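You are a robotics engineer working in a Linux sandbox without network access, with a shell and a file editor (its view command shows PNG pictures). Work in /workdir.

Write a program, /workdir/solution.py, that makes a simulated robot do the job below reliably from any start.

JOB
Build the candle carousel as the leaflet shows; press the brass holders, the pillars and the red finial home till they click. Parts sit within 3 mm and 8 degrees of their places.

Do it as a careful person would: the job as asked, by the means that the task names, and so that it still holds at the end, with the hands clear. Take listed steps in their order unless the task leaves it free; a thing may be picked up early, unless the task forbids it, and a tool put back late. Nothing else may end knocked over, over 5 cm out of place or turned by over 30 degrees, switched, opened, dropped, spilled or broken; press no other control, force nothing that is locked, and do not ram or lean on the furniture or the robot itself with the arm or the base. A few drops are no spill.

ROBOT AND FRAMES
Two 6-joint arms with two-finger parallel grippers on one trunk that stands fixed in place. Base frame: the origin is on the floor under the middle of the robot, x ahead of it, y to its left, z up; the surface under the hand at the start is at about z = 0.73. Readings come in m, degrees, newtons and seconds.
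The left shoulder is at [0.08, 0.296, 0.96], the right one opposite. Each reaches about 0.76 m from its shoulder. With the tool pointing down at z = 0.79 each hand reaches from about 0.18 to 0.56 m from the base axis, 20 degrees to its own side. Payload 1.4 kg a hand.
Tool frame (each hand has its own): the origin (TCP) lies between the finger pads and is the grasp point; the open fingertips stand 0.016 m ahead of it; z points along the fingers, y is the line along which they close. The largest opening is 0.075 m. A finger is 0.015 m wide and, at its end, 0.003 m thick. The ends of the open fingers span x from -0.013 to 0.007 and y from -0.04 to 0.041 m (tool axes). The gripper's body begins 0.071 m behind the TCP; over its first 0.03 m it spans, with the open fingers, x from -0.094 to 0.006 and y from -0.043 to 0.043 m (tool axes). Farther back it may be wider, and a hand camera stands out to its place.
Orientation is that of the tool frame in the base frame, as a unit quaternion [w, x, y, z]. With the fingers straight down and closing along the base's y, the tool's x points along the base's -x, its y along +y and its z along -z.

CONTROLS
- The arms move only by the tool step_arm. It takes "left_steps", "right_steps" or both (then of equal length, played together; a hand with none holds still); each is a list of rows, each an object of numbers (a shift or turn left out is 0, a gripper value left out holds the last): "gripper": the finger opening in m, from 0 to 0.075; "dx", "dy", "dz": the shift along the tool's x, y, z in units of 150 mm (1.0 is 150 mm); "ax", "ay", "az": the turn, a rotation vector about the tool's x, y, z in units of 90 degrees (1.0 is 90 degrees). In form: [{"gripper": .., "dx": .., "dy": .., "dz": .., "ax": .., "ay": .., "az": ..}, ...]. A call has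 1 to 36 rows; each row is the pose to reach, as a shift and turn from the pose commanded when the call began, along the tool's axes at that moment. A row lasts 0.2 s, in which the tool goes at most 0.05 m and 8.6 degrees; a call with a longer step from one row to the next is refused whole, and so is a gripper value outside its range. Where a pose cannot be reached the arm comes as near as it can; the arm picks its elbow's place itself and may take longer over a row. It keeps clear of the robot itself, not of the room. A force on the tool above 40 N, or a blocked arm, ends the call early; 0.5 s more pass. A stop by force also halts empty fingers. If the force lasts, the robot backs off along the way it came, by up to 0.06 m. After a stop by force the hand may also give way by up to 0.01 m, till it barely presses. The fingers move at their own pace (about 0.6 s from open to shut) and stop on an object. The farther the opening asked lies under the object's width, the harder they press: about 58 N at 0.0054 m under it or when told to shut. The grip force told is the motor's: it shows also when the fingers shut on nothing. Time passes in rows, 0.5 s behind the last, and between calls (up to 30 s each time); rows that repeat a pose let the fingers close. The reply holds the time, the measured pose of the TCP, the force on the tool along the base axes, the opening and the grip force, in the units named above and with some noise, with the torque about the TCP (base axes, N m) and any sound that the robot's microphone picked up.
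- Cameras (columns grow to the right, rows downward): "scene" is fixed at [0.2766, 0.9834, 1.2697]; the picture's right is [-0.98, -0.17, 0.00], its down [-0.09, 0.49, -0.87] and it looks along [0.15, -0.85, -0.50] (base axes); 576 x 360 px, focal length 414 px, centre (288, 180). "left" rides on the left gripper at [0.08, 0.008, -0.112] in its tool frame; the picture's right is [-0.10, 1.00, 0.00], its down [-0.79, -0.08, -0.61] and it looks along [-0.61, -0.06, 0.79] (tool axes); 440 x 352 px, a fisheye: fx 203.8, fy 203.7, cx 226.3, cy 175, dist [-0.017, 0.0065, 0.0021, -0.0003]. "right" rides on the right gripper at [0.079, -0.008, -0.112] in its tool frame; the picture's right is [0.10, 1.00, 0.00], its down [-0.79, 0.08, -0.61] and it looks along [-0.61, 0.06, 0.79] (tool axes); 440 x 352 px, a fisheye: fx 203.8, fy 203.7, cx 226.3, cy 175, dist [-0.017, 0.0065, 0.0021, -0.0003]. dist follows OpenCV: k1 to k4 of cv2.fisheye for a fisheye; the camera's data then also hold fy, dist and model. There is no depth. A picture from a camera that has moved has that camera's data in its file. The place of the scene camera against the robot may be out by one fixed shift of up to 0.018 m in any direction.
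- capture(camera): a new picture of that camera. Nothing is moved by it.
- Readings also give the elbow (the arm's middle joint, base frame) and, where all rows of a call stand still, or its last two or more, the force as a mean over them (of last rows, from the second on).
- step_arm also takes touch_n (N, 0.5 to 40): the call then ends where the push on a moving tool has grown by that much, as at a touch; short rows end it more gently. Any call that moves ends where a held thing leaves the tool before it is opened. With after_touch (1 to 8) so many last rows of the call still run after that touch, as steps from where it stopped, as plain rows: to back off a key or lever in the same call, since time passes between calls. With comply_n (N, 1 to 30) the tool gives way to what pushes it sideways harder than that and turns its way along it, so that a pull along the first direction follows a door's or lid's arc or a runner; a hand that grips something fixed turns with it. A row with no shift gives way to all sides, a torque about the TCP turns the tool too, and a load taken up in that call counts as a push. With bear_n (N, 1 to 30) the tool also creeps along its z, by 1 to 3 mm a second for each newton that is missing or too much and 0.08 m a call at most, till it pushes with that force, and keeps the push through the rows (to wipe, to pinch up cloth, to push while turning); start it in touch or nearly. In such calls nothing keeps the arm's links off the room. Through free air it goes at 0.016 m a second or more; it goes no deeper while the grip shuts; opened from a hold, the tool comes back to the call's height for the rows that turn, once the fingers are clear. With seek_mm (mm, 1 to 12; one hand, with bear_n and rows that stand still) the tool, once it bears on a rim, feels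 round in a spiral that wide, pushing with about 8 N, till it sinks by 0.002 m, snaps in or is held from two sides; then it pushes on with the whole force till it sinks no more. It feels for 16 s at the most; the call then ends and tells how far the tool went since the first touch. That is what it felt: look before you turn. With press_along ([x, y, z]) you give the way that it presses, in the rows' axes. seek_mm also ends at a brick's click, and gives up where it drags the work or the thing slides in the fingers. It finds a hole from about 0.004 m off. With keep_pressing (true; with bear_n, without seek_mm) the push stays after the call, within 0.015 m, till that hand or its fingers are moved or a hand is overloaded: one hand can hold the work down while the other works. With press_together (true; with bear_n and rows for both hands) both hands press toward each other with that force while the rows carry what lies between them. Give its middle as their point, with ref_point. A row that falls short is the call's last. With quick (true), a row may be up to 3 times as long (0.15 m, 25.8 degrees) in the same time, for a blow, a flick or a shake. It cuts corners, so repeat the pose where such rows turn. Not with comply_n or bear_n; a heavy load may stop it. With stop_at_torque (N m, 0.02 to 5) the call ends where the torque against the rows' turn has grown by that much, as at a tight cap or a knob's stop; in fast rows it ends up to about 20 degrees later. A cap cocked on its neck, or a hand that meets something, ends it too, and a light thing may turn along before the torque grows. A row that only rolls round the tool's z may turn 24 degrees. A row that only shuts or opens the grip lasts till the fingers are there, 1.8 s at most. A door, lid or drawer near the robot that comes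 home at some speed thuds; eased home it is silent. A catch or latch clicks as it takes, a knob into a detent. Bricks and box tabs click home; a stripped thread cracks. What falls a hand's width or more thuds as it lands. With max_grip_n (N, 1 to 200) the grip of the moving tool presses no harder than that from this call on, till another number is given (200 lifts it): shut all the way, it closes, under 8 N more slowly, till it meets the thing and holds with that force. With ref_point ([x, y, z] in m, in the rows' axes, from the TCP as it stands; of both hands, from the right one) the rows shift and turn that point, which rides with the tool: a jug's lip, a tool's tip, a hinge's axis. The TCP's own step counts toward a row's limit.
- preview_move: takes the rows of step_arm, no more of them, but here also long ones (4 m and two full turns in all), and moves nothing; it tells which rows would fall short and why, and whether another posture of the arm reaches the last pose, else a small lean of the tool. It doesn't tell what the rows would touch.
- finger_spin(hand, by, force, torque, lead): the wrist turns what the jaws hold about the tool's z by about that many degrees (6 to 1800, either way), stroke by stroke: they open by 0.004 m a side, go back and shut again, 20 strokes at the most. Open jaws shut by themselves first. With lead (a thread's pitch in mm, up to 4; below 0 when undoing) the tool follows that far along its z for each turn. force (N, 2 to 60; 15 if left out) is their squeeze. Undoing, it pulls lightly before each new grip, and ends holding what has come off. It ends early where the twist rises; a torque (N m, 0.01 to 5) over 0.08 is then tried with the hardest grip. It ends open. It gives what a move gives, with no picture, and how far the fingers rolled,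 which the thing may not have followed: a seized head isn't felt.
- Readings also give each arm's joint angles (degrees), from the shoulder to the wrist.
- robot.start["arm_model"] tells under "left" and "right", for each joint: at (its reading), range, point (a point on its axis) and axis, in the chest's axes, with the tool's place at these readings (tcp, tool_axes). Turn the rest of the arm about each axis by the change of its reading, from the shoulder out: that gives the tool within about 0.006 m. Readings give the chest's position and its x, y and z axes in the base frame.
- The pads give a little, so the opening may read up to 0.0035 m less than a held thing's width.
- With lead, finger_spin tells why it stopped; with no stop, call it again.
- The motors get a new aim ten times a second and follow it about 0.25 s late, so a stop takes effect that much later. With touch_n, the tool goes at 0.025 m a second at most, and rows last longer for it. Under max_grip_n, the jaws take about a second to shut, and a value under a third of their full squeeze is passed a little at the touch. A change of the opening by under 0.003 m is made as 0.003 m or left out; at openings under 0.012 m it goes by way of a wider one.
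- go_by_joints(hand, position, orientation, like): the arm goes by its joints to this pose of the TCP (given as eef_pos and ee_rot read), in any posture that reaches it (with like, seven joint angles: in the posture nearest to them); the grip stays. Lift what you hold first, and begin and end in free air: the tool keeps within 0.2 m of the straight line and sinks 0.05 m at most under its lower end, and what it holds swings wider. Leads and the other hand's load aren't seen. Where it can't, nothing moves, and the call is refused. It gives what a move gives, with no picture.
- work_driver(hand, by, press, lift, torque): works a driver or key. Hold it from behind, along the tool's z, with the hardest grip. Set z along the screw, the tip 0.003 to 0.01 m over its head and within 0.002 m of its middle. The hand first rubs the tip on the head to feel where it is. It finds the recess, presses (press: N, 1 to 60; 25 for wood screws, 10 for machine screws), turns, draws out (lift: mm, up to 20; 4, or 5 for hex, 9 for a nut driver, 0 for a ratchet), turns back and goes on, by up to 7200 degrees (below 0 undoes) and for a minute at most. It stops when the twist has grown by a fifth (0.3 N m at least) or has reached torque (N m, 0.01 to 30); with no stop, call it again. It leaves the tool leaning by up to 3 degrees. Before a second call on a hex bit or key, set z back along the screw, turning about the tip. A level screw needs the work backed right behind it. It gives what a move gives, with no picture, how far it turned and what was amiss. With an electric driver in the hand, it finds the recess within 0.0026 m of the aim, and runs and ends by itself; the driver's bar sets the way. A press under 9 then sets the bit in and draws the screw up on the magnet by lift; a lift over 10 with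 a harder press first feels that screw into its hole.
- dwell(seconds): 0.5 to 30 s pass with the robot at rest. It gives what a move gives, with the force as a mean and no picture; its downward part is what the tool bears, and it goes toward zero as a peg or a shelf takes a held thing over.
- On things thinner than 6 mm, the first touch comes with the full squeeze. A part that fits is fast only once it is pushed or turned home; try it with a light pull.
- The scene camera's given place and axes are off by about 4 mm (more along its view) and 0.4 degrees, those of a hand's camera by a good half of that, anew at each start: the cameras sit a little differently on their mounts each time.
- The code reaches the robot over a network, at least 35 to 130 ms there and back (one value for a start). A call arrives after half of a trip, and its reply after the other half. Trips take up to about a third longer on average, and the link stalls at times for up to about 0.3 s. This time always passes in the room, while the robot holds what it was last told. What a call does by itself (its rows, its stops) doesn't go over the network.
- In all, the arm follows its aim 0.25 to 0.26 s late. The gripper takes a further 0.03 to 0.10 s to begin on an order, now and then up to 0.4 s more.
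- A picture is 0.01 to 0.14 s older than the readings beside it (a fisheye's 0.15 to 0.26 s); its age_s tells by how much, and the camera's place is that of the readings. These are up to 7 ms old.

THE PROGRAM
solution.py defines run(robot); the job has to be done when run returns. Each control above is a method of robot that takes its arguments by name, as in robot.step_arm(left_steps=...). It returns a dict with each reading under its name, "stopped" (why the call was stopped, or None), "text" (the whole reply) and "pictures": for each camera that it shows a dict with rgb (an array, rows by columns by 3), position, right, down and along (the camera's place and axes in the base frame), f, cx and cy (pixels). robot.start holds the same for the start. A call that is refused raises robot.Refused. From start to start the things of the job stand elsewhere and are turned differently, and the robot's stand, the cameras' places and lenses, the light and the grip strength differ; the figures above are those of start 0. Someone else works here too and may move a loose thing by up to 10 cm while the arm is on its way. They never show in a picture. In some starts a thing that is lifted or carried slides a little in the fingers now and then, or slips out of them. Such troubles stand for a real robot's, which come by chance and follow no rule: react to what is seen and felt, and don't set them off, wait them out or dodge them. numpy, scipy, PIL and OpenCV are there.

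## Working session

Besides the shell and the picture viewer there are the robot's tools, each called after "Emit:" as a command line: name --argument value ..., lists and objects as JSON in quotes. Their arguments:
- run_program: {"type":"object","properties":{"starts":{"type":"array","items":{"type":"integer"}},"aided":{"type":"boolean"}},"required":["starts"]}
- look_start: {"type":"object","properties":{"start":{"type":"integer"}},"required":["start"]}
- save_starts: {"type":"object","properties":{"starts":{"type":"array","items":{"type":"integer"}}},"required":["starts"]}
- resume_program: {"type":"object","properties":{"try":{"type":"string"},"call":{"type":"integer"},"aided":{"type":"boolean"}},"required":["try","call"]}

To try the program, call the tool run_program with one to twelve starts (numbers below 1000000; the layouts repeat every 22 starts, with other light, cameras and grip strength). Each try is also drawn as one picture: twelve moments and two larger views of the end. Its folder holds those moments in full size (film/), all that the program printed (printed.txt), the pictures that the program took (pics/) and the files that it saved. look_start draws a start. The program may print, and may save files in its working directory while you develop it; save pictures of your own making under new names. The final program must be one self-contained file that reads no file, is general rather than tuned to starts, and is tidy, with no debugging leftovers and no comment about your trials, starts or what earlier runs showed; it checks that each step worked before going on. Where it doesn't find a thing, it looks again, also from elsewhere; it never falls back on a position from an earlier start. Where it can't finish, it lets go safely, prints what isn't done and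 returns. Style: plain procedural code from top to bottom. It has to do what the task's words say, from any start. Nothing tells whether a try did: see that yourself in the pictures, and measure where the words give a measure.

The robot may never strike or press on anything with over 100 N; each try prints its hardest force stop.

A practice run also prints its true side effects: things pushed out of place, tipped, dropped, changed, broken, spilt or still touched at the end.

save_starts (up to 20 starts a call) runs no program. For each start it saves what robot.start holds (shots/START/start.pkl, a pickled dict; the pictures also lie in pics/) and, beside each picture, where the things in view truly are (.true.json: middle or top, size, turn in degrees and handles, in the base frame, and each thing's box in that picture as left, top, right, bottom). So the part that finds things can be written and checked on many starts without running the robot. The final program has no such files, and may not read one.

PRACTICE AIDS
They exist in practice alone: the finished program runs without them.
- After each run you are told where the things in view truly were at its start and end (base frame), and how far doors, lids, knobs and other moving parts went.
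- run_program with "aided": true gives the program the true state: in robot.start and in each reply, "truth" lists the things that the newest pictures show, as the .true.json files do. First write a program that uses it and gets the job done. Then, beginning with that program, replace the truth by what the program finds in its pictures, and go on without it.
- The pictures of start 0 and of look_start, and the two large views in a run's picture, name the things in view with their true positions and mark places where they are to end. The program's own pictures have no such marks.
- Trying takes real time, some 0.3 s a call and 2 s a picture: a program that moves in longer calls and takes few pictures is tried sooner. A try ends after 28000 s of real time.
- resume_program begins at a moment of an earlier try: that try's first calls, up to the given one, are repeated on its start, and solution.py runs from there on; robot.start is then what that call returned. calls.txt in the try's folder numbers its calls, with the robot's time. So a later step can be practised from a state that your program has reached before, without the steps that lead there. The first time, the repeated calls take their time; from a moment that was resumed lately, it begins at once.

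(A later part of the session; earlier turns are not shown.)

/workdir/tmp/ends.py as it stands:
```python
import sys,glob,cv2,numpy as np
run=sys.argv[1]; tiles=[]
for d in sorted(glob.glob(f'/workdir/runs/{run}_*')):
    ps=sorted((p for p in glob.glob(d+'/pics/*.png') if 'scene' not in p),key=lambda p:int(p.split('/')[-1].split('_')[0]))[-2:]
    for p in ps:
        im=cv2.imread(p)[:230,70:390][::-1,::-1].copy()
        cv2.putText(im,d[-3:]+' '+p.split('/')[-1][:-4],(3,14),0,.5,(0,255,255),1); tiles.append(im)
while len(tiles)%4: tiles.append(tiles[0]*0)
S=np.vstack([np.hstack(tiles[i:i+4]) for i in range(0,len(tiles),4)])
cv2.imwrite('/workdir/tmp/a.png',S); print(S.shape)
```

View /workdir/tmp/a.png

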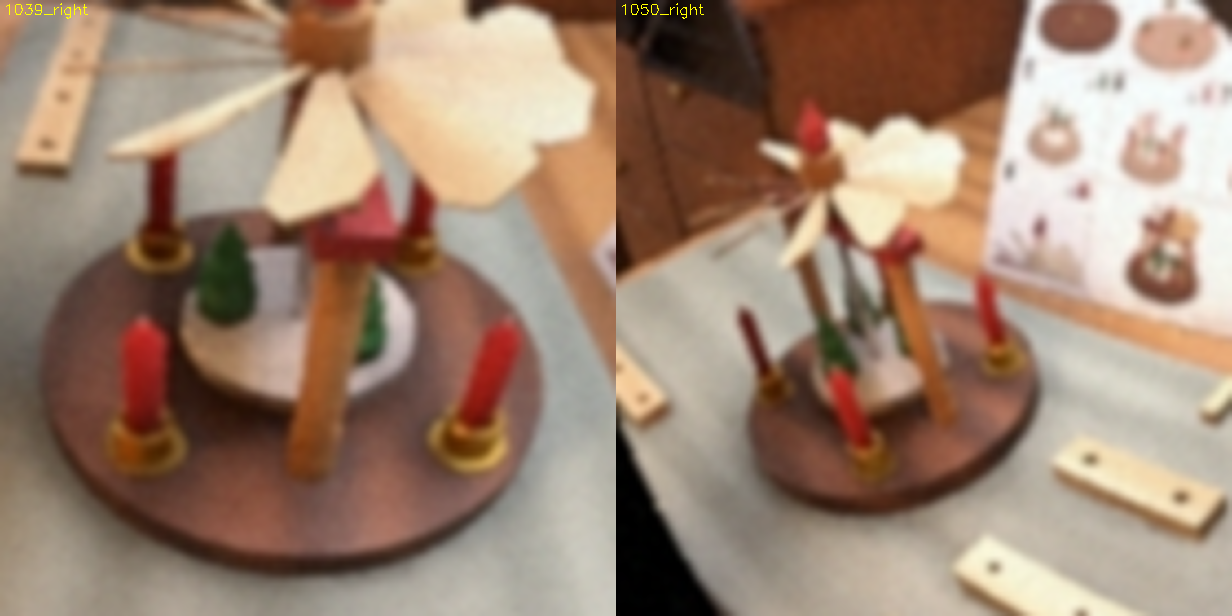

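```bash
cd /workdir; cmp solution.py tmp/final_035.py && echo same; grep -h "SEATED? \(holder\|pillar\|finial\)" runs/03[1-4]*/trace.txt | grep -c "click True"; grep "SEATED? \(holder\|pillar\|finial\)" runs/03[1-4]*/trace.txt | grep "click False" | cut -c1-170; for d in runs/03[1-4]*; do n=$(grep "SEATED? \(holder\|pillar\|finial\)" $d/trace.txt | grep "click True" | awk '{print $3,$4}' | sort -u | wc -l); [ $n != 7 ] && echo $d $n; done
```

```text
same
332
runs/031_start93/trace.txt: 480/55   SEATED? holder 3 click False share 0.65 0.68 off [2.4 1.5 3.4] tilt [ 0.6 -3. ]
runs/031_start93/trace.txt: 489/57   SEATED? holder 3 click False share 0.56 0.52 off [-0.7 -0.5  3.8] tilt [-1.4 -2. ]
runs/032_start115/trace.txt: 435/52   SEATED? holder 3 click False share 0.65 0.68 off [1.7 0.4 2.3] tilt [-3.3 -4.8]
runs/032_start115/trace.txt: 444/54   SEATED? holder 3 click False share 0.52 0.54 off [1.1 0.4 2.3] tilt [-4.1 -5.4]
runs/032_start122/trace.txt: 444/62   SEATED? holder 3 click False share 0.61 0.63 off [-0.5  0.   4.2] tilt [-1.6 -2.7]
runs/032_start122/trace.txt: 453/64   SEATED? holder 3 click False share 0.50 0.50 off [-0.7  0.3  4.1] tilt [-2.5 -2.4]
runs/032_start122/trace.txt: 517/71   SEATED? holder 3 click False share 0.75 off [-0.9 -1.4  1.7] tilt [-1.2 -2.4]
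runs/032_start122/trace.txt: 523/73   SEATED? holder 3 click False share 0.69 off [-1.4 -1.1  0.8] tilt [-1.3 -1.9]
runs/033_start132/trace.txt: 501/62   SEATED? holder 3 click False share 0.51 off [-3.1  0.6  0.9] tilt [-3.3  0.8]
runs/033_start132/trace.txt: 510/64   SEATED? holder 3 click False share 0.54 off [-4.3 -0.2  5.4] tilt [-5.2 -0.5]
runs/033_start135/trace.txt: 405/45   SEATED? holder 0 click False share 0.58 0.57 off [ 0.2 -0.4  2.7] tilt [ 0.6 -0.5]
runs/033_start135/trace.txt: 415/47   SEATED? holder 0 click False share 0.51 0.49 off [-0.1 -0.3  2.2] tilt [-0.5 -1.4]
runs/034_start168/trace.txt:1885/243   SEATED? finial click False share 0.56 0.57 off [1.  0.  2.5] tilt [-2.3  2. ]
runs/034_start168/trace.txt:1893/245   SEATED? finial click False share 0.62 0.63 off [0.7 0.5 2.5] tilt [-0.8  1.7]
runs/034_start172/trace.txt: 590/84   SEATED? holder 3 click False share 0.47 0.53 off [-3.1 -0.4  6. ] tilt [1.3 0.2]
runs/034_start172/trace.txt: 597/86   SEATED? holder 3 click False share 0.45 0.54 off [-3.6  0.7  7.7] tilt [-0.3  1.4]
runs/032_start114 6
runs/032_start121 6
runs/032_start122 6
runs/034_start172 6
```

Emit:
run_program --starts '[188,189,190,191,192,193,194,195,196,197,201,206]'

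```text
start 188: the program ran to its end; ended at 1850 s after 1039 calls; force stops 0; side effects: none; picture: runs/036_start188/film.png
truly, at the start (base frame, m): carousel base middle [0.525, 0.17, 0.757], turned -90.0 degrees; small candle middle [0.38, 0.0, 0.774], turned -90.0 degrees; small candle middle [0.38, -0.06, 0.774], turned -90.0 degrees; small candle middle [0.38, -0.12, 0.774], turned -90.0 degrees; small candle middle [0.38, -0.18, 0.774], turned -90.0 degrees; white turntable middle [0.554, -0.286, 0.812], turned 123.0 degrees; wooden fir middle [0.384, 0.119, 0.772], turned 9.0 degrees; wooden fir middle [0.54, -0.109, 0.772], turned -4.0 degrees; wooden fir middle [0.458, -0.15, 0.772], turned 3.0 degrees; red crossbar middle [0.643, -0.07, 0.759], turned -90.0 degrees; fan wheel middle [0.56, 0.44, 0.757], turned -90.0 degrees; turned pillar middle [0.55, 0.005, 0.815], turned -90.0 degrees; turned pillar middle [0.55, -0.06, 0.815], turned -90.0 degrees; brass candle holder middle [0.453, 0.568, 0.756], turned 108.0 degrees; brass candle holder middle [0.323, 0.503, 0.743], turned -85.0 degrees; brass candle holder middle [0.418, 0.404, 0.755], turned 56.0 degrees
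truly, at the end (base frame, m): carousel base middle [0.524, 0.17, 0.757], turned -90.0 degrees; small candle middle [0.585, 0.231, 0.798], turned -64.0 degrees; small candle middle [0.463, 0.231, 0.799], turned -54.0 degrees; small candle middle [0.585, 0.108, 0.798], turned -109.0 degrees; small candle middle [0.463, 0.109, 0.799], turned -38.0 degrees; white turntable middle [0.524, 0.17, 0.841], turned 29.0 degrees; wooden fir middle [0.54, 0.197, 0.804], turned -114.0 degrees; wooden fir middle [0.493, 0.17, 0.804], turned 76.0 degrees; wooden fir middle [0.54, 0.143, 0.804], turned -149.0 degrees; red crossbar middle [0.525, 0.17, 0.883], turned -90.0 degrees; fan wheel middle [0.525, 0.171, 0.909], turned -128.0 degrees; turned pillar middle [0.525, 0.236, 0.821], turned -69.0 degrees; turned pillar middle [0.524, 0.104, 0.821], turned -50.0 degrees; brass candle holder middle [0.463, 0.109, 0.768], turned 35.0 degrees; brass candle holder middle [0.464, 0.231, 0.768], turned -54.0 degrees; brass candle holder middle [0.585, 0.109, 0.767], turned 20.0 degrees

start 189: the program ran to its end; ended at 1767 s after 956 calls; force stops 0; side effects: none; picture: runs/036_start189/film.png
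truly, at the start (base frame, m): carousel base middle [0.525, 0.07, 0.757], turned -90.0 degrees; small candle middle [0.38, -0.1, 0.774], turned -90.0 degrees; small candle middle [0.38, -0.16, 0.774], turned -90.0 degrees; small candle middle [0.38, -0.22, 0.774], turned -90.0 degrees; small candle middle [0.38, -0.28, 0.774], turned -90.0 degrees; white turntable middle [0.55, -0.26, 0.837], turned -90.0 degrees; wooden fir middle [0.343, -0.072, 0.772], turned 73.0 degrees; wooden fir middle [0.49, -0.071, 0.772], turned 133.0 degrees; wooden fir middle [0.427, -0.205, 0.772], turned -70.0 degrees; red crossbar middle [0.643, -0.17, 0.759], turned -90.0 degrees; fan wheel middle [0.57, 0.42, 0.757], turned 172.0 degrees; turned pillar middle [0.55, -0.095, 0.815], turned -90.0 degrees; turned pillar middle [0.55, -0.16, 0.815], turned -90.0 degrees; brass candle holder middle [0.339, 0.134, 0.756], turned 16.0 degrees; brass candle holder middle [0.307, 0.378, 0.744], turned -106.0 degrees; brass candle holder middle [0.355, 0.258, 0.756], turned 66.0 degrees
truly, at the end (base frame, m): carousel base middle [0.524, 0.069, 0.757], turned -89.0 degrees; small candle middle [0.585, 0.008, 0.799], turned 14.0 degrees; small candle middle [0.583, 0.131, 0.799], turned -110.0 degrees; small candle middle [0.463, 0.007, 0.799], turned 33.0 degrees; small candle middle [0.461, 0.129, 0.799], turned 10.0 degrees; white turntable middle [0.524, 0.068, 0.841], turned 37.0 degrees; wooden fir middle [0.542, 0.044, 0.804], turned -121.0 degrees; wooden fir middle [0.536, 0.098, 0.804], turned 32.0 degrees; wooden fir middle [0.493, 0.065, 0.805], turned -77.0 degrees; red crossbar middle [0.524, 0.068, 0.883], turned -89.0 degrees; fan wheel middle [0.525, 0.067, 0.909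], turned 132.0 degrees; turned pillar middle [0.523, 0.135, 0.821], turned -110.0 degrees; turned pillar middle [0.524, 0.003, 0.821], turned -73.0 degrees; brass candle holder middle [0.584, 0.131, 0.768], turned 89.0 degrees; brass candle holder middle [0.462, 0.129, 0.768], turned 5.0 degrees; brass candle holder middle [0.463, 0.007, 0.768], turned -71.0 degrees

start 190: the program ran to its end; ended at 1913 s after 1020 calls; force stops 0; side effects: none; picture: runs/036_start190/film.png
truly, at the start (base frame, m): carousel base middle [0.525, 0.02, 0.757], turned -90.0 degrees; small candle middle [0.38, -0.15, 0.774], turned -90.0 degrees; small candle middle [0.38, -0.21, 0.774], turned -90.0 degrees; small candle middle [0.38, -0.27, 0.774], turned -90.0 degrees; small candle middle [0.38, -0.33, 0.774], turned -90.0 degrees; white turntable middle [0.553, -0.434, 0.812], turned 77.0 degrees; wooden fir middle [0.417, -0.141, 0.772], turned -159.0 degrees; wooden fir middle [0.38, 0.026, 0.772], turned -124.0 degrees; wooden fir middle [0.446, -0.309, 0.772], turned 118.0 degrees; red crossbar middle [0.643, -0.22, 0.759], turned -90.0 degrees; fan wheel middle [0.565, 0.335, 0.757], turned -7.0 degrees; turned pillar middle [0.55, -0.145, 0.815], turned -90.0 degrees; turned pillar middle [0.55, -0.21, 0.815], turned -90.0 degrees; brass candle holder middle [0.433, 0.384, 0.756], turned -171.0 degrees; brass candle holder middle [0.306, 0.186, 0.744], turned 79.0 degrees; brass candle holder middle [0.363, 0.137, 0.756], turned 157.0 degrees
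truly, at the end (base frame, m): carousel base middle [0.521, 0.018, 0.757], turned -87.0 degrees; small candle middle [0.579, 0.082, 0.799], turned -106.0 degrees; small candle middle [0.457, 0.075, 0.799], turned -26.0 degrees; small candle middle [0.464, -0.047, 0.799], turned -37.0 degrees; small candle middle [0.586, -0.04, 0.799], turned -57.0 degrees; white turntable middle [0.521, 0.018, 0.841], turned -88.0 degrees; wooden fir middle [0.535, 0.046, 0.804], turned 61.0 degrees; wooden fir middle [0.537, -0.009, 0.804], turned -18.0 degrees; wooden fir middle [0.491, 0.016, 0.804], turned 55.0 degrees; red crossbar middle [0.522, 0.017, 0.883], turned -87.0 degrees; fan wheel middle [0.522, 0.018, 0.909], turned -33.0 degrees; turned pillar middle [0.518, 0.084, 0.821], turned -93.0 degrees; turned pillar middle [0.525, -0.048, 0.821], turned -67.0 degrees; brass candle holder middle [0.579, 0.082, 0.768], turned -176.0 degrees; brass candle holder middle [0.457, 0.075, 0.768], turned -174.0 degrees; brass candle holder middle [0.586, -0.04, 0.768], turned 122.0 degrees

start 191: the program ran to its end; ended at 1891 s after 962 calls; force stops 0; side effects: none; picture: runs/036_start191/film.png
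truly, at the start (base frame, m): carousel base middle [0.525, 0.12, 0.757], turned -90.0 degrees; small candle middle [0.38, -0.05, 0.774], turned -90.0 degrees; small candle middle [0.38, -0.11, 0.774], turned -90.0 degrees; small candle middle [0.38, -0.17, 0.774], turned -90.0 degrees; small candle middle [0.38, -0.23, 0.774], turned -90.0 degrees; white turntable middle [0.565, -0.288, 0.823], turned 77.0 degrees; wooden fir middle [0.5, -0.112, 0.772], turned -14.0 degrees; wooden fir middle [0.347, -0.016, 0.772], turned -175.0 degrees; wooden fir middle [0.513, -0.068, 0.772], turned -76.0 degrees; red crossbar middle [0.643, -0.12, 0.759], turned -90.0 degrees; fan wheel middle [0.555, 0.432, 0.757], turned 111.0 degrees; turned pillar middle [0.55, -0.045, 0.815], turned -90.0 degrees; turned pillar middle [0.55, -0.11, 0.815], turned -90.0 degrees; brass candle holder middle [0.36, 0.235, 0.756], turned 173.0 degrees; brass candle holder middle [0.341, 0.519, 0.756], turned 52.0 degrees; brass candle holder middle [0.323, 0.299, 0.743], turned 138.0 degrees
truly, at the end (base frame, m): carousel base middle [0.525, 0.119, 0.757], turned -90.0 degrees; small candle middle [0.586, 0.18, 0.799], turned -52.0 degrees; small candle middle [0.463, 0.059, 0.799], turned -132.0 degrees; small candle middle [0.464, 0.181, 0.799], turned -28.0 degrees; small candle middle [0.585, 0.057, 0.799], turned -90.0 degrees; white turntable middle [0.526, 0.12, 0.841], turned 27.0 degrees; wooden fir middle [0.495, 0.122, 0.805], turned 54.0 degrees; wooden fir middle [0.541, 0.146, 0.804], turned 84.0 degrees; wooden fir middle [0.539, 0.092, 0.804], turned 92.0 degrees; red crossbar middle [0.526, 0.12, 0.883], turned -90.0 degrees; fan wheel middle [0.527, 0.121, 0.909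], turned 79.0 degrees; turned pillar middle [0.525, 0.185, 0.821], turned -40.0 degrees; turned pillar middle [0.524, 0.053, 0.821], turned -70.0 degrees; brass candle holder middle [0.586, 0.18, 0.768], turned 102.0 degrees; brass candle holder middle [0.585, 0.058, 0.768], turned 54.0 degrees; brass candle holder middle [0.464, 0.181, 0.768], turned -171.0 degrees

start 192: the program ran to its end; ended at 1762 s after 965 calls; force stops 0; side effects: none; picture: runs/036_start192/film.png
truly, at the start (base frame, m): carousel base middle [0.475, 0.17, 0.757], turned -90.0 degrees; small candle middle [0.33, 0.0, 0.774], turned -90.0 degrees; small candle middle [0.33, -0.06, 0.774], turned -90.0 degrees; small candle middle [0.33, -0.12, 0.774], turned -90.0 degrees; small candle middle [0.33, -0.18, 0.774], turned -90.0 degrees; white turntable middle [0.5, -0.16, 0.837], turned -90.0 degrees; wooden fir middle [0.293, -0.066, 0.772], turned -79.0 degrees; wooden fir middle [0.431, -0.059, 0.772], turned 127.0 degrees; wooden fir middle [0.286, -0.179, 0.772], turned -66.0 degrees; red crossbar middle [0.593, -0.07, 0.759], turned -90.0 degrees; fan wheel middle [0.51, 0.44, 0.757], turned -90.0 degrees; turned pillar middle [0.5, 0.005, 0.815], turned -90.0 degrees; turned pillar middle [0.5, -0.06, 0.815], turned -90.0 degrees; brass candle holder middle [0.408, 0.595, 0.744], turned 50.0 degrees; brass candle holder middle [0.272, 0.372, 0.743], turned -138.0 degrees; brass candle holder middle [0.337, 0.561, 0.756], turned 140.0 degrees
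truly, at the end (base frame, m): carousel base middle [0.473, 0.17, 0.757], turned -91.0 degrees; small candle middle [0.535, 0.231, 0.799], turned -53.0 degrees; small candle middle [0.533, 0.108, 0.798], turned -51.0 degrees; small candle middle [0.413, 0.232, 0.799], turned 107.0 degrees; small candle middle [0.411, 0.111, 0.799], turned 29.0 degrees; white turntable middle [0.473, 0.171, 0.841], turned 35.0 degrees; wooden fir middle [0.49, 0.146, 0.804], turned -102.0 degrees; wooden fir middle [0.486, 0.199, 0.804], turned 177.0 degrees; wooden fir middle [0.443, 0.168, 0.804], turned 29.0 degrees; red crossbar middle [0.474, 0.171, 0.883], turned -91.0 degrees; fan wheel middle [0.473, 0.171, 0.909], turned -133.0 degrees; turned pillar middle [0.475, 0.236, 0.821], turned -89.0 degrees; turned pillar middle [0.472, 0.105, 0.821], turned -81.0 degrees; brass candle holder middle [0.411, 0.111, 0.768], turned 173.0 degrees; brass candle holder middle [0.413, 0.233, 0.768], turned -51.0 degrees; brass candle holder middle [0.533, 0.108, 0.767], turned 25.0 degrees

start 193: the program ran to its end; ended at 1731 s after 937 calls; force stops 0; side effects: none; picture: runs/036_start193/film.png
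truly, at the start (base frame, m): carousel base middle [0.525, 0.12, 0.757], turned -90.0 degrees; small candle middle [0.38, -0.05, 0.774], turned -90.0 degrees; small candle middle [0.38, -0.11, 0.774], turned -90.0 degrees; small candle middle [0.38, -0.17, 0.774], turned -90.0 degrees; small candle middle [0.38, -0.23, 0.774], turned -90.0 degrees; white turntable middle [0.605, -0.341, 0.812], turned 142.0 degrees; wooden fir middle [0.502, -0.078, 0.772], turned 131.0 degrees; wooden fir middle [0.44, -0.267, 0.772], turned 42.0 degrees; wooden fir middle [0.375, -0.275, 0.772], turned -15.0 degrees; red crossbar middle [0.643, -0.12, 0.759], turned -90.0 degrees; fan wheel middle [0.574, 0.465, 0.757], turned 64.0 degrees; turned pillar middle [0.55, -0.045, 0.815], turned -90.0 degrees; turned pillar middle [0.55, -0.11, 0.815], turned -90.0 degrees; brass candle holder middle [0.362, 0.451, 0.755], turned -46.0 degrees; brass candle holder middle [0.352, 0.519, 0.756], turned 127.0 degrees; brass candle holder middle [0.365, 0.19, 0.756], turned -44.0 degrees
truly, at the end (base frame, m): carousel base middle [0.524, 0.12, 0.757], turned -90.0 degrees; small candle middle [0.585, 0.18, 0.799], turned -53.0 degrees; small candle middle [0.462, 0.059, 0.799], turned -133.0 degrees; small candle middle [0.585, 0.058, 0.799], turned 9.0 degrees; small candle middle [0.463, 0.181, 0.799], turned 2.0 degrees; white turntable middle [0.524, 0.12, 0.841], turned -81.0 degrees; wooden fir middle [0.543, 0.096, 0.804], turned -56.0 degrees; wooden fir middle [0.536, 0.149, 0.804], turned -81.0 degrees; wooden fir middle [0.494, 0.115, 0.804], turned -52.0 degrees; red crossbar middle [0.525, 0.121, 0.883], turned -90.0 degrees; fan wheel middle [0.524, 0.12, 0.909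], turned 28.0 degrees; turned pillar middle [0.525, 0.186, 0.821], turned -39.0 degrees; turned pillar middle [0.524, 0.054, 0.821], turned -71.0 degrees; brass candle holder middle [0.464, 0.181, 0.768], turned -130.0 degrees; brass candle holder middle [0.585, 0.058, 0.768], turned 129.0 degrees; brass candle holder middle [0.586, 0.18, 0.768], turned -102.0 degrees

start 194: the program ran to its end; ended at 1825 s after 1017 calls; force stops 0; side effects: none; picture: runs/036_start194/film.png
truly, at the start (base frame, m): carousel base middle [0.525, 0.12, 0.757], turned -90.0 degrees; small candle middle [0.38, -0.05, 0.774], turned -90.0 degrees; small candle middle [0.38, -0.11, 0.774], turned -90.0 degrees; small candle middle [0.38, -0.17, 0.774], turned -90.0 degrees; small candle middle [0.38, -0.23, 0.774], turned -90.0 degrees; white turntable middle [0.556, -0.305, 0.812], turned 174.0 degrees; wooden fir middle [0.382, 0.06, 0.772], turned -156.0 degrees; wooden fir middle [0.499, -0.105, 0.772], turned 145.0 degrees; wooden fir middle [0.364, 0.003, 0.772], turned -53.0 degrees; red crossbar middle [0.643, -0.12, 0.759], turned -90.0 degrees; fan wheel middle [0.56, 0.39, 0.757], turned -90.0 degrees; turned pillar middle [0.55, -0.045, 0.815], turned -90.0 degrees; turned pillar middle [0.55, -0.11, 0.815], turned -90.0 degrees; brass candle holder middle [0.353, 0.451, 0.756], turned -137.0 degrees; brass candle holder middle [0.301, 0.286, 0.744], turned 105.0 degrees; brass candle holder middle [0.441, 0.348, 0.756], turned 95.0 degrees
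truly, at the end (base frame, m): carousel base middle [0.525, 0.119, 0.757], turned -89.0 degrees; small candle middle [0.586, 0.181, 0.799], turned -51.0 degrees; small candle middle [0.587, 0.059, 0.8], turned 12.0 degrees; small candle middle [0.463, 0.18, 0.799], turned -99.0 degrees; small candle middle [0.465, 0.057, 0.799], turned 41.0 degrees; white turntable middle [0.525, 0.119, 0.841], turned 31.0 degrees; wooden fir middle [0.541, 0.093, 0.804], turned 63.0 degrees; wooden fir middle [0.495, 0.118, 0.804], turned -153.0 degrees; wooden fir middle [0.539, 0.146, 0.804], turned 9.0 degrees; red crossbar middle [0.526, 0.119, 0.883], turned -90.0 degrees; fan wheel middle [0.525, 0.119, 0.909], turned -116.0 degrees; turned pillar middle [0.525, 0.185, 0.821], turned -37.0 degrees; turned pillar middle [0.526, 0.053, 0.821], turned -69.0 degrees; brass candle holder middle [0.587, 0.059, 0.769], turned -140.0 degrees; brass candle holder middle [0.465, 0.058, 0.768], turned 96.0 degrees; brass candle holder middle [0.586, 0.181, 0.768], turned 29.0 degrees

start 195: the program ran to its end; ended at 2074 s after 1074 calls; force stops 0; side effects: none; picture: runs/036_start195/film.png
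truly, at the start (base frame, m): carousel base middle [0.575, 0.02, 0.757], turned -90.0 degrees; small candle middle [0.43, -0.15, 0.774], turned -90.0 degrees; small candle middle [0.43, -0.21, 0.774], turned -90.0 degrees; small candle middle [0.43, -0.27, 0.774], turned -90.0 degrees; small candle middle [0.43, -0.33, 0.774], turned -90.0 degrees; white turntable middle [0.668, -0.385, 0.823], turned -84.0 degrees; wooden fir middle [0.413, 0.012, 0.772], turned -118.0 degrees; wooden fir middle [0.389, -0.063, 0.772], turned -71.0 degrees; wooden fir middle [0.477, -0.179, 0.772], turned 58.0 degrees; red crossbar middle [0.693, -0.22, 0.759], turned -90.0 degrees; fan wheel middle [0.61, 0.29, 0.757], turned -90.0 degrees; turned pillar middle [0.6, -0.145, 0.815], turned -90.0 degrees; turned pillar middle [0.6, -0.21, 0.815], turned -90.0 degrees; brass candle holder middle [0.36, 0.346, 0.744], turned -99.0 degrees; brass candle holder middle [0.409, 0.294, 0.755], turned 167.0 degrees; brass candle holder middle [0.353, 0.19, 0.744], turned -101.0 degrees
truly, at the end (base frame, m): carousel base middle [0.574, 0.02, 0.757], turned -90.0 degrees; small candle middle [0.635, 0.081, 0.799], turned -123.0 degrees; small candle middle [0.635, -0.042, 0.799], turned 19.0 degrees; small candle middle [0.513, -0.041, 0.799], turned -80.0 degrees; small candle middle [0.513, 0.081, 0.799], turned 8.0 degrees; white turntable middle [0.574, 0.02, 0.841], turned 35.0 degrees; wooden fir middle [0.588, 0.048, 0.804], turned 138.0 degrees; wooden fir middle [0.591, -0.005, 0.804], turned 136.0 degrees; wooden fir middle [0.544, 0.017, 0.804], turned 37.0 degrees; red crossbar middle [0.575, 0.019, 0.883], turned 90.0 degrees; fan wheel middle [0.574, 0.021, 0.909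], turned -101.0 degrees; turned pillar middle [0.575, 0.086, 0.821], turned -32.0 degrees; turned pillar middle [0.574, -0.046, 0.821], turned -71.0 degrees; brass candle holder middle [0.514, 0.081, 0.768], turned 75.0 degrees; brass candle holder middle [0.635, -0.041, 0.768], turned 49.0 degrees; brass candle holder middle [0.513, -0.041, 0.768], turned 38.0 degrees

start 196: the program ran to its end; ended at 1644 s after 882 calls; force stops 0; side effects: none; picture: runs/036_start196/film.png
truly, at the start (base frame, m): carousel base middle [0.525, 0.07, 0.757], turned -90.0 degrees; small candle middle [0.38, -0.1, 0.774], turned -90.0 degrees; small candle middle [0.38, -0.16, 0.774], turned -90.0 degrees; small candle middle [0.38, -0.22, 0.774], turned -90.0 degrees; small candle middle [0.38, -0.28, 0.774], turned -90.0 degrees; white turntable middle [0.55, -0.26, 0.837], turned -90.0 degrees; wooden fir middle [0.422, -0.068, 0.772], turned -100.0 degrees; wooden fir middle [0.325, -0.065, 0.76], turned 0.0 degrees; wooden fir middle [0.374, 0.08, 0.772], turned -61.0 degrees; red crossbar middle [0.643, -0.17, 0.759], turned -90.0 degrees; fan wheel middle [0.56, 0.34, 0.757], turned -90.0 degrees; turned pillar middle [0.55, -0.095, 0.815], turned -90.0 degrees; turned pillar middle [0.55, -0.16, 0.815], turned -90.0 degrees; brass candle holder middle [0.339, 0.361, 0.756], turned -70.0 degrees; brass candle holder middle [0.449, 0.483, 0.743], turned -20.0 degrees; brass candle holder middle [0.36, 0.199, 0.756], turned 150.0 degrees
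truly, at the end (base frame, m): carousel base middle [0.524, 0.068, 0.757], turned -89.0 degrees; small candle middle [0.583, 0.131, 0.798], turned -50.0 degrees; small candle middle [0.461, 0.128, 0.799], turned -29.0 degrees; small candle middle [0.464, 0.006, 0.799], turned 125.0 degrees; small candle middle [0.586, 0.008, 0.799], turned -81.0 degrees; white turntable middle [0.524, 0.068, 0.841], turned 139.0 degrees; wooden fir middle [0.494, 0.074, 0.804], turned -55.0 degrees; wooden fir middle [0.534, 0.039, 0.804], turned 139.0 degrees; wooden fir middle [0.543, 0.092, 0.804], turned 127.0 degrees; red crossbar middle [0.524, 0.067, 0.883], turned -89.0 degrees; fan wheel middle [0.524, 0.068, 0.909], turned -131.0 degrees; turned pillar middle [0.522, 0.134, 0.821], turned -101.0 degrees; turned pillar middle [0.525, 0.002, 0.821], turned -70.0 degrees; brass candle holder middle [0.583, 0.131, 0.767], turned -22.0 degrees; brass candle holder middle [0.461, 0.128, 0.768], turned -97.0 degrees; brass candle holder middle [0.586, 0.009, 0.768], turned 137.0 degrees

start 197: the program ran to its end; ended at 1691 s after 923 calls; force stops 0; side effects: none; picture: runs/036_start197/film.png
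truly, at the start (base frame, m): carousel base middle [0.475, 0.07, 0.757], turned -90.0 degrees; small candle middle [0.33, -0.1, 0.774], turned -90.0 degrees; small candle middle [0.33, -0.16, 0.774], turned -90.0 degrees; small candle middle [0.33, -0.22, 0.774], turned -90.0 degrees; small candle middle [0.33, -0.28, 0.774], turned -90.0 degrees; white turntable middle [0.538, -0.378, 0.812], turned -75.0 degrees; wooden fir middle [0.299, -0.326, 0.772], turned -161.0 degrees; wooden fir middle [0.322, 0.033, 0.772], turned 141.0 degrees; wooden fir middle [0.29, -0.019, 0.772], turned -17.0 degrees; red crossbar middle [0.593, -0.17, 0.759], turned -90.0 degrees; fan wheel middle [0.51, 0.34, 0.757], turned -90.0 degrees; turned pillar middle [0.5, -0.095, 0.815], turned -90.0 degrees; turned pillar middle [0.5, -0.16, 0.815], turned -90.0 degrees; brass candle holder middle [0.371, 0.408, 0.755], turned -52.0 degrees; brass candle holder middle [0.368, 0.33, 0.755], turned 67.0 degrees; brass candle holder middle [0.421, 0.502, 0.744], turned 3.0 degrees
truly, at the end (base frame, m): carousel base middle [0.475, 0.07, 0.757], turned -89.0 degrees; small candle middle [0.535, 0.132, 0.798], turned -39.0 degrees; small candle middle [0.536, 0.011, 0.799], turned -113.0 degrees; small candle middle [0.413, 0.131, 0.799], turned 22.0 degrees; small candle middle [0.414, 0.009, 0.799], turned 102.0 degrees; white turntable middle [0.475, 0.07, 0.841], turned 160.0 degrees; wooden fir middle [0.445, 0.065, 0.804], turned 166.0 degrees; wooden fir middle [0.494, 0.047, 0.804], turned 105.0 degrees; wooden fir middle [0.486, 0.099, 0.804], turned 69.0 degrees; red crossbar middle [0.475, 0.071, 0.883], turned -89.0 degrees; fan wheel middle [0.475, 0.071, 0.909],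 turned -128.0 degrees; turned pillar middle [0.474, 0.136, 0.821], turned -18.0 degrees; turned pillar middle [0.475, 0.004, 0.821], turned -68.0 degrees; brass candle holder middle [0.536, 0.01, 0.768], turned -70.0 degrees; brass candle holder middle [0.535, 0.132, 0.767], turned 45.0 degrees; brass candle holder middle [0.413, 0.131, 0.768], turned -17.0 degrees

start 201: the program ran to its end; ended at 1930 s after 1082 calls; force stops 0; side effects: none; picture: runs/036_start201/film.png
truly, at the start (base frame, m): carousel base middle [0.575, 0.12, 0.757], turned -90.0 degrees; small candle middle [0.43, -0.05, 0.774], turned -90.0 degrees; small candle middle [0.43, -0.11, 0.774], turned -90.0 degrees; small candle middle [0.43, -0.17, 0.774], turned -90.0 degrees; small candle middle [0.43, -0.23, 0.774], turned -90.0 degrees; white turntable middle [0.6, -0.21, 0.837], turned -90.0 degrees; wooden fir middle [0.473, -0.043, 0.772], turned -75.0 degrees; wooden fir middle [0.428, 0.149, 0.772], turned 166.0 degrees; wooden fir middle [0.39, -0.114, 0.772], turned 106.0 degrees; red crossbar middle [0.693, -0.12, 0.759], turned -90.0 degrees; fan wheel middle [0.61, 0.39, 0.757], turned -90.0 degrees; turned pillar middle [0.6, -0.045, 0.815], turned -90.0 degrees; turned pillar middle [0.6, -0.11, 0.815], turned -90.0 degrees; brass candle holder middle [0.481, 0.549, 0.744], turned 49.0 degrees; brass candle holder middle [0.404, 0.212, 0.756], turned 123.0 degrees; brass candle holder middle [0.392, 0.264, 0.756], turned 165.0 degrees
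truly, at the end (base frame, m): carousel base middle [0.575, 0.12, 0.757], turned -90.0 degrees; small candle middle [0.635, 0.059, 0.799], turned -9.0 degrees; small candle middle [0.636, 0.181, 0.799], turned -142.0 degrees; small candle middle [0.514, 0.181, 0.799], turned -22.0 degrees; small candle middle [0.514, 0.058, 0.799], turned -130.0 degrees; white turntable middle [0.575, 0.12, 0.841], turned 38.0 degrees; wooden fir middle [0.544, 0.116, 0.804], turned -68.0 degrees; wooden fir middle [0.594, 0.095, 0.804], turned -79.0 degrees; wooden fir middle [0.586, 0.149, 0.804], turned 20.0 degrees; red crossbar middle [0.575, 0.12, 0.883], turned -90.0 degrees; fan wheel middle [0.575, 0.12, 0.909], turned -120.0 degrees; turned pillar middle [0.575, 0.186, 0.821], turned -101.0 degrees; turned pillar middle [0.575, 0.054, 0.821], turned -91.0 degrees; brass candle holder middle [0.514, 0.059, 0.768], turned -138.0 degrees; brass candle holder middle [0.636, 0.059, 0.768], turned -167.0 degrees; brass candle holder middle [0.636, 0.181, 0.768], turned 94.0 degrees

start 206: the program ran to its end; ended at 1789 s after 992 calls; force stops 0; side effects: none; picture: runs/036_start206/film.png
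truly, at the start (base frame, m): carousel base middle [0.575, 0.07, 0.757], turned -90.0 degrees; small candle middle [0.43, -0.1, 0.774], turned -90.0 degrees; small candle middle [0.43, -0.16, 0.774], turned -90.0 degrees; small candle middle [0.43, -0.22, 0.774], turned -90.0 degrees; small candle middle [0.43, -0.28, 0.774], turned -90.0 degrees; white turntable middle [0.6, -0.26, 0.837], turned -90.0 degrees; wooden fir middle [0.47, -0.247, 0.772], turned 75.0 degrees; wooden fir middle [0.476, -0.086, 0.772], turned -75.0 degrees; wooden fir middle [0.406, -0.038, 0.772], turned -53.0 degrees; red crossbar middle [0.693, -0.17, 0.759], turned -90.0 degrees; fan wheel middle [0.598, 0.397, 0.757], turned 3.0 degrees; turned pillar middle [0.6, -0.095, 0.815], turned -90.0 degrees; turned pillar middle [0.6, -0.16, 0.815], turned -90.0 degrees; brass candle holder middle [0.411, 0.404, 0.755], turned -1.0 degrees; brass candle holder middle [0.52, 0.233, 0.756], turned 129.0 degrees; brass candle holder middle [0.573, 0.265, 0.756], turned -2.0 degrees
truly, at the end (base frame, m): carousel base middle [0.575, 0.07, 0.757], turned -90.0 degrees; small candle middle [0.635, 0.131, 0.799], turned -140.0 degrees; small candle middle [0.636, 0.008, 0.798], turned 13.0 degrees; small candle middle [0.513, 0.13, 0.799], turned -118.0 degrees; small candle middle [0.513, 0.009, 0.799], turned -152.0 degrees; white turntable middle [0.575, 0.069, 0.841], turned 33.0 degrees; wooden fir middle [0.544, 0.069, 0.805], turned 134.0 degrees; wooden fir middle [0.589, 0.097, 0.804], turned 164.0 degrees; wooden fir middle [0.592, 0.043, 0.804], turned 148.0 degrees; red crossbar middle [0.575, 0.07, 0.883], turned -90.0 degrees; fan wheel middle [0.576, 0.069, 0.909], turned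 -49.0 degrees; turned pillar middle [0.575, 0.136, 0.821], turned -19.0 degrees; turned pillar middle [0.575, 0.004, 0.821], turned -72.0 degrees; brass candle holder middle [0.514, 0.009, 0.768], turned 72.0 degrees; brass candle holder middle [0.636, 0.009, 0.767], turned 77.0 degrees; brass candle holder middle [0.636, 0.131, 0.768], turned -47.0 degrees
```

```bash
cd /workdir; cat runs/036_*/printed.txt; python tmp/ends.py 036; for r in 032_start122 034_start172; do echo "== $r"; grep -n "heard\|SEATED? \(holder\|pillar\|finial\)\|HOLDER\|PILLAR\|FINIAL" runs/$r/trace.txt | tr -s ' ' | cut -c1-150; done
```

```text
(1380, 1280, 3)
== 032_start122
14: 39/4 HOLDER holder 0 [61. 61. 12.] cost 0.6
30: 136/13 !! left None ['heard: snap'] F [-1.9 1. 25. ]
32: 141/15 SEATED? holder 0 click True share 0.67 off [ 0.1 0.2 -1.1] tilt [ 0.8 -0.2]
34: 141/15 HOLDER holder 2 [ 61. -61. 12.] cost 0.8
48: 216/24 !! left None ['heard: snap'] F [-1.5 0.2 18.6]
50: 222/26 SEATED? holder 2 click True share 0.63 off [-0. 0.1 -0.7] tilt [ 0.6 -1. ]
52: 222/26 HOLDER holder 1 [-61. 61. 12.] cost 0.9
72: 309/37 !! left None ['heard: snap'] F [-0.3 1.8 18.6]
74: 314/39 SEATED? holder 1 click True share 0.54 off [ 0. -0.2 0.4] tilt [1. 0.]
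76: 314/39 HOLDER holder 3 [-61. -61. 12.] cost 1.2
110: 444/62 SEATED? holder 3 click False share 0.61 0.63 off [-0.5 0. 4.2] tilt [-1.6 -2.7]
111: 453/64 SEATED? holder 3 click False share 0.50 0.50 off [-0.7 0.3 4.1] tilt [-2.5 -2.4]
113: 453/64 HOLDER holder 3 [-61. -61. 12.] cost 0.3
126: 517/71 SEATED? holder 3 click False share 0.75 off [-0.9 -1.4 1.7] tilt [-1.2 -2.4]
127: 523/73 SEATED? holder 3 click False share 0.69 off [-1.4 -1.1 0.8] tilt [-1.3 -1.9]
129: 523/73 PILLAR pillar 0 [ 0 -66 9] cost 0.7
144: 602/82 !! left None ['heard: snap'] F [-4.2 1.4 26.4]
146: 607/84 SEATED? pillar 0 click True share 0.80 off [ 0.2 -0.7 -1.1] tilt [ 1.9 -0.8]
148: 607/84 PILLAR pillar 1 [ 0 66 9] cost 0.9
168: 714/99 !! left None ['heard: snap'] F [-1.9 1.5 18.6]
170: 719/101 SEATED? pillar 1 click True share 0.75 off [ 0.4 0.3 -0.7] tilt [2.3 1.3]
434:1940/272 FINIAL finial [ 0 0 177] cost 0.9
449:2021/279 FINIAL finial [ 0 0 177] cost 6.7
463:2094/286 FINIAL finial [ 0 0 177] cost 2.7
478:2164/295 !! right None ['heard: snap'] F [-4.4 -4.9 19.7]
480:2171/297 SEATED? finial click True share 0.29 off [0. 0.4 0.8] tilt [-0. 0.1]
== 034_start172
14: 42/4 HOLDER holder 2 [61. 61. 12.] cost 0.8
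31: 150/15 !! left None ['heard: snap'] F [-0.8 -0.9 19.7]
33: 155/17 SEATED? holder 2 click True share 0.55 off [-0.1 0.2 0.3] tilt [0.3 0.4]
35: 155/17 HOLDER holder 0 [ 61. -61. 12.] cost 1.1
54: 249/28 !! left None ['heard: snap'] F [-2.4 -0.3 20.3]
56: 255/30 SEATED? holder 0 click True share 0.45 off [-0.1 -0.4 -0.6] tilt [ 0.3 -0.3]
58: 255/30 HOLDER holder 1 [-61. 61. 12.] cost 2.9
94: 404/59 !! left None ['heard: snap'] F [-0.8 -0.3 18.2]
96: 409/61 SEATED? holder 1 click True share 0.73 off [-0.4 -0.6 0.3] tilt [-0.2 -0.5]
98: 409/61 HOLDER holder 3 [-61. -61. 12.] cost 4.3
113: 468/68 HOLDER holder 3 [-61. -61. 12.] cost 2.5
124: 514/73 HOLDER holder 3 [-61. -61. 12.] cost 0.6
142: 590/84 SEATED? holder 3 click False share 0.47 0.53 off [-3.1 -0.4 6. ] tilt [1.3 0.2]
144: 597/86 SEATED? holder 3 click False share 0.45 0.54 off [-3.6 0.7 7.7] tilt [-0.3 1.4]
146: 597/86 HOLDER holder 3 [-61. -61. 12.] cost 0.3
170: 681/101 !! left None ['heard: snap'] F [-1.9 0.8 25.2]
172: 686/103 SEATED? holder 3 click True share 0.63 off [-1. -0.6 0.5] tilt [ 0.8 -0.1]
174: 686/103 PILLAR pillar 0 [ 0 66 9] cost 1.0
188: 761/112 !! left None ['heard: snap'] F [-2.4 -0.4 21.2]
190: 766/114 SEATED? pillar 0 click True share 0.69 off [0.5 0. 0.4] tilt [ 0.6 -0.5]
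192: 766/114 PILLAR pillar 1 [ 0 -66 9] cost 0.8
207: 831/123 !! right None ['heard: snap'] F [-2.5 -1.5 13.7]
209: 837/125 SEATED? pillar 1 click True share 0.71 off [ 0.8 -0. 1.1] tilt [-0.2 -0.2]
```

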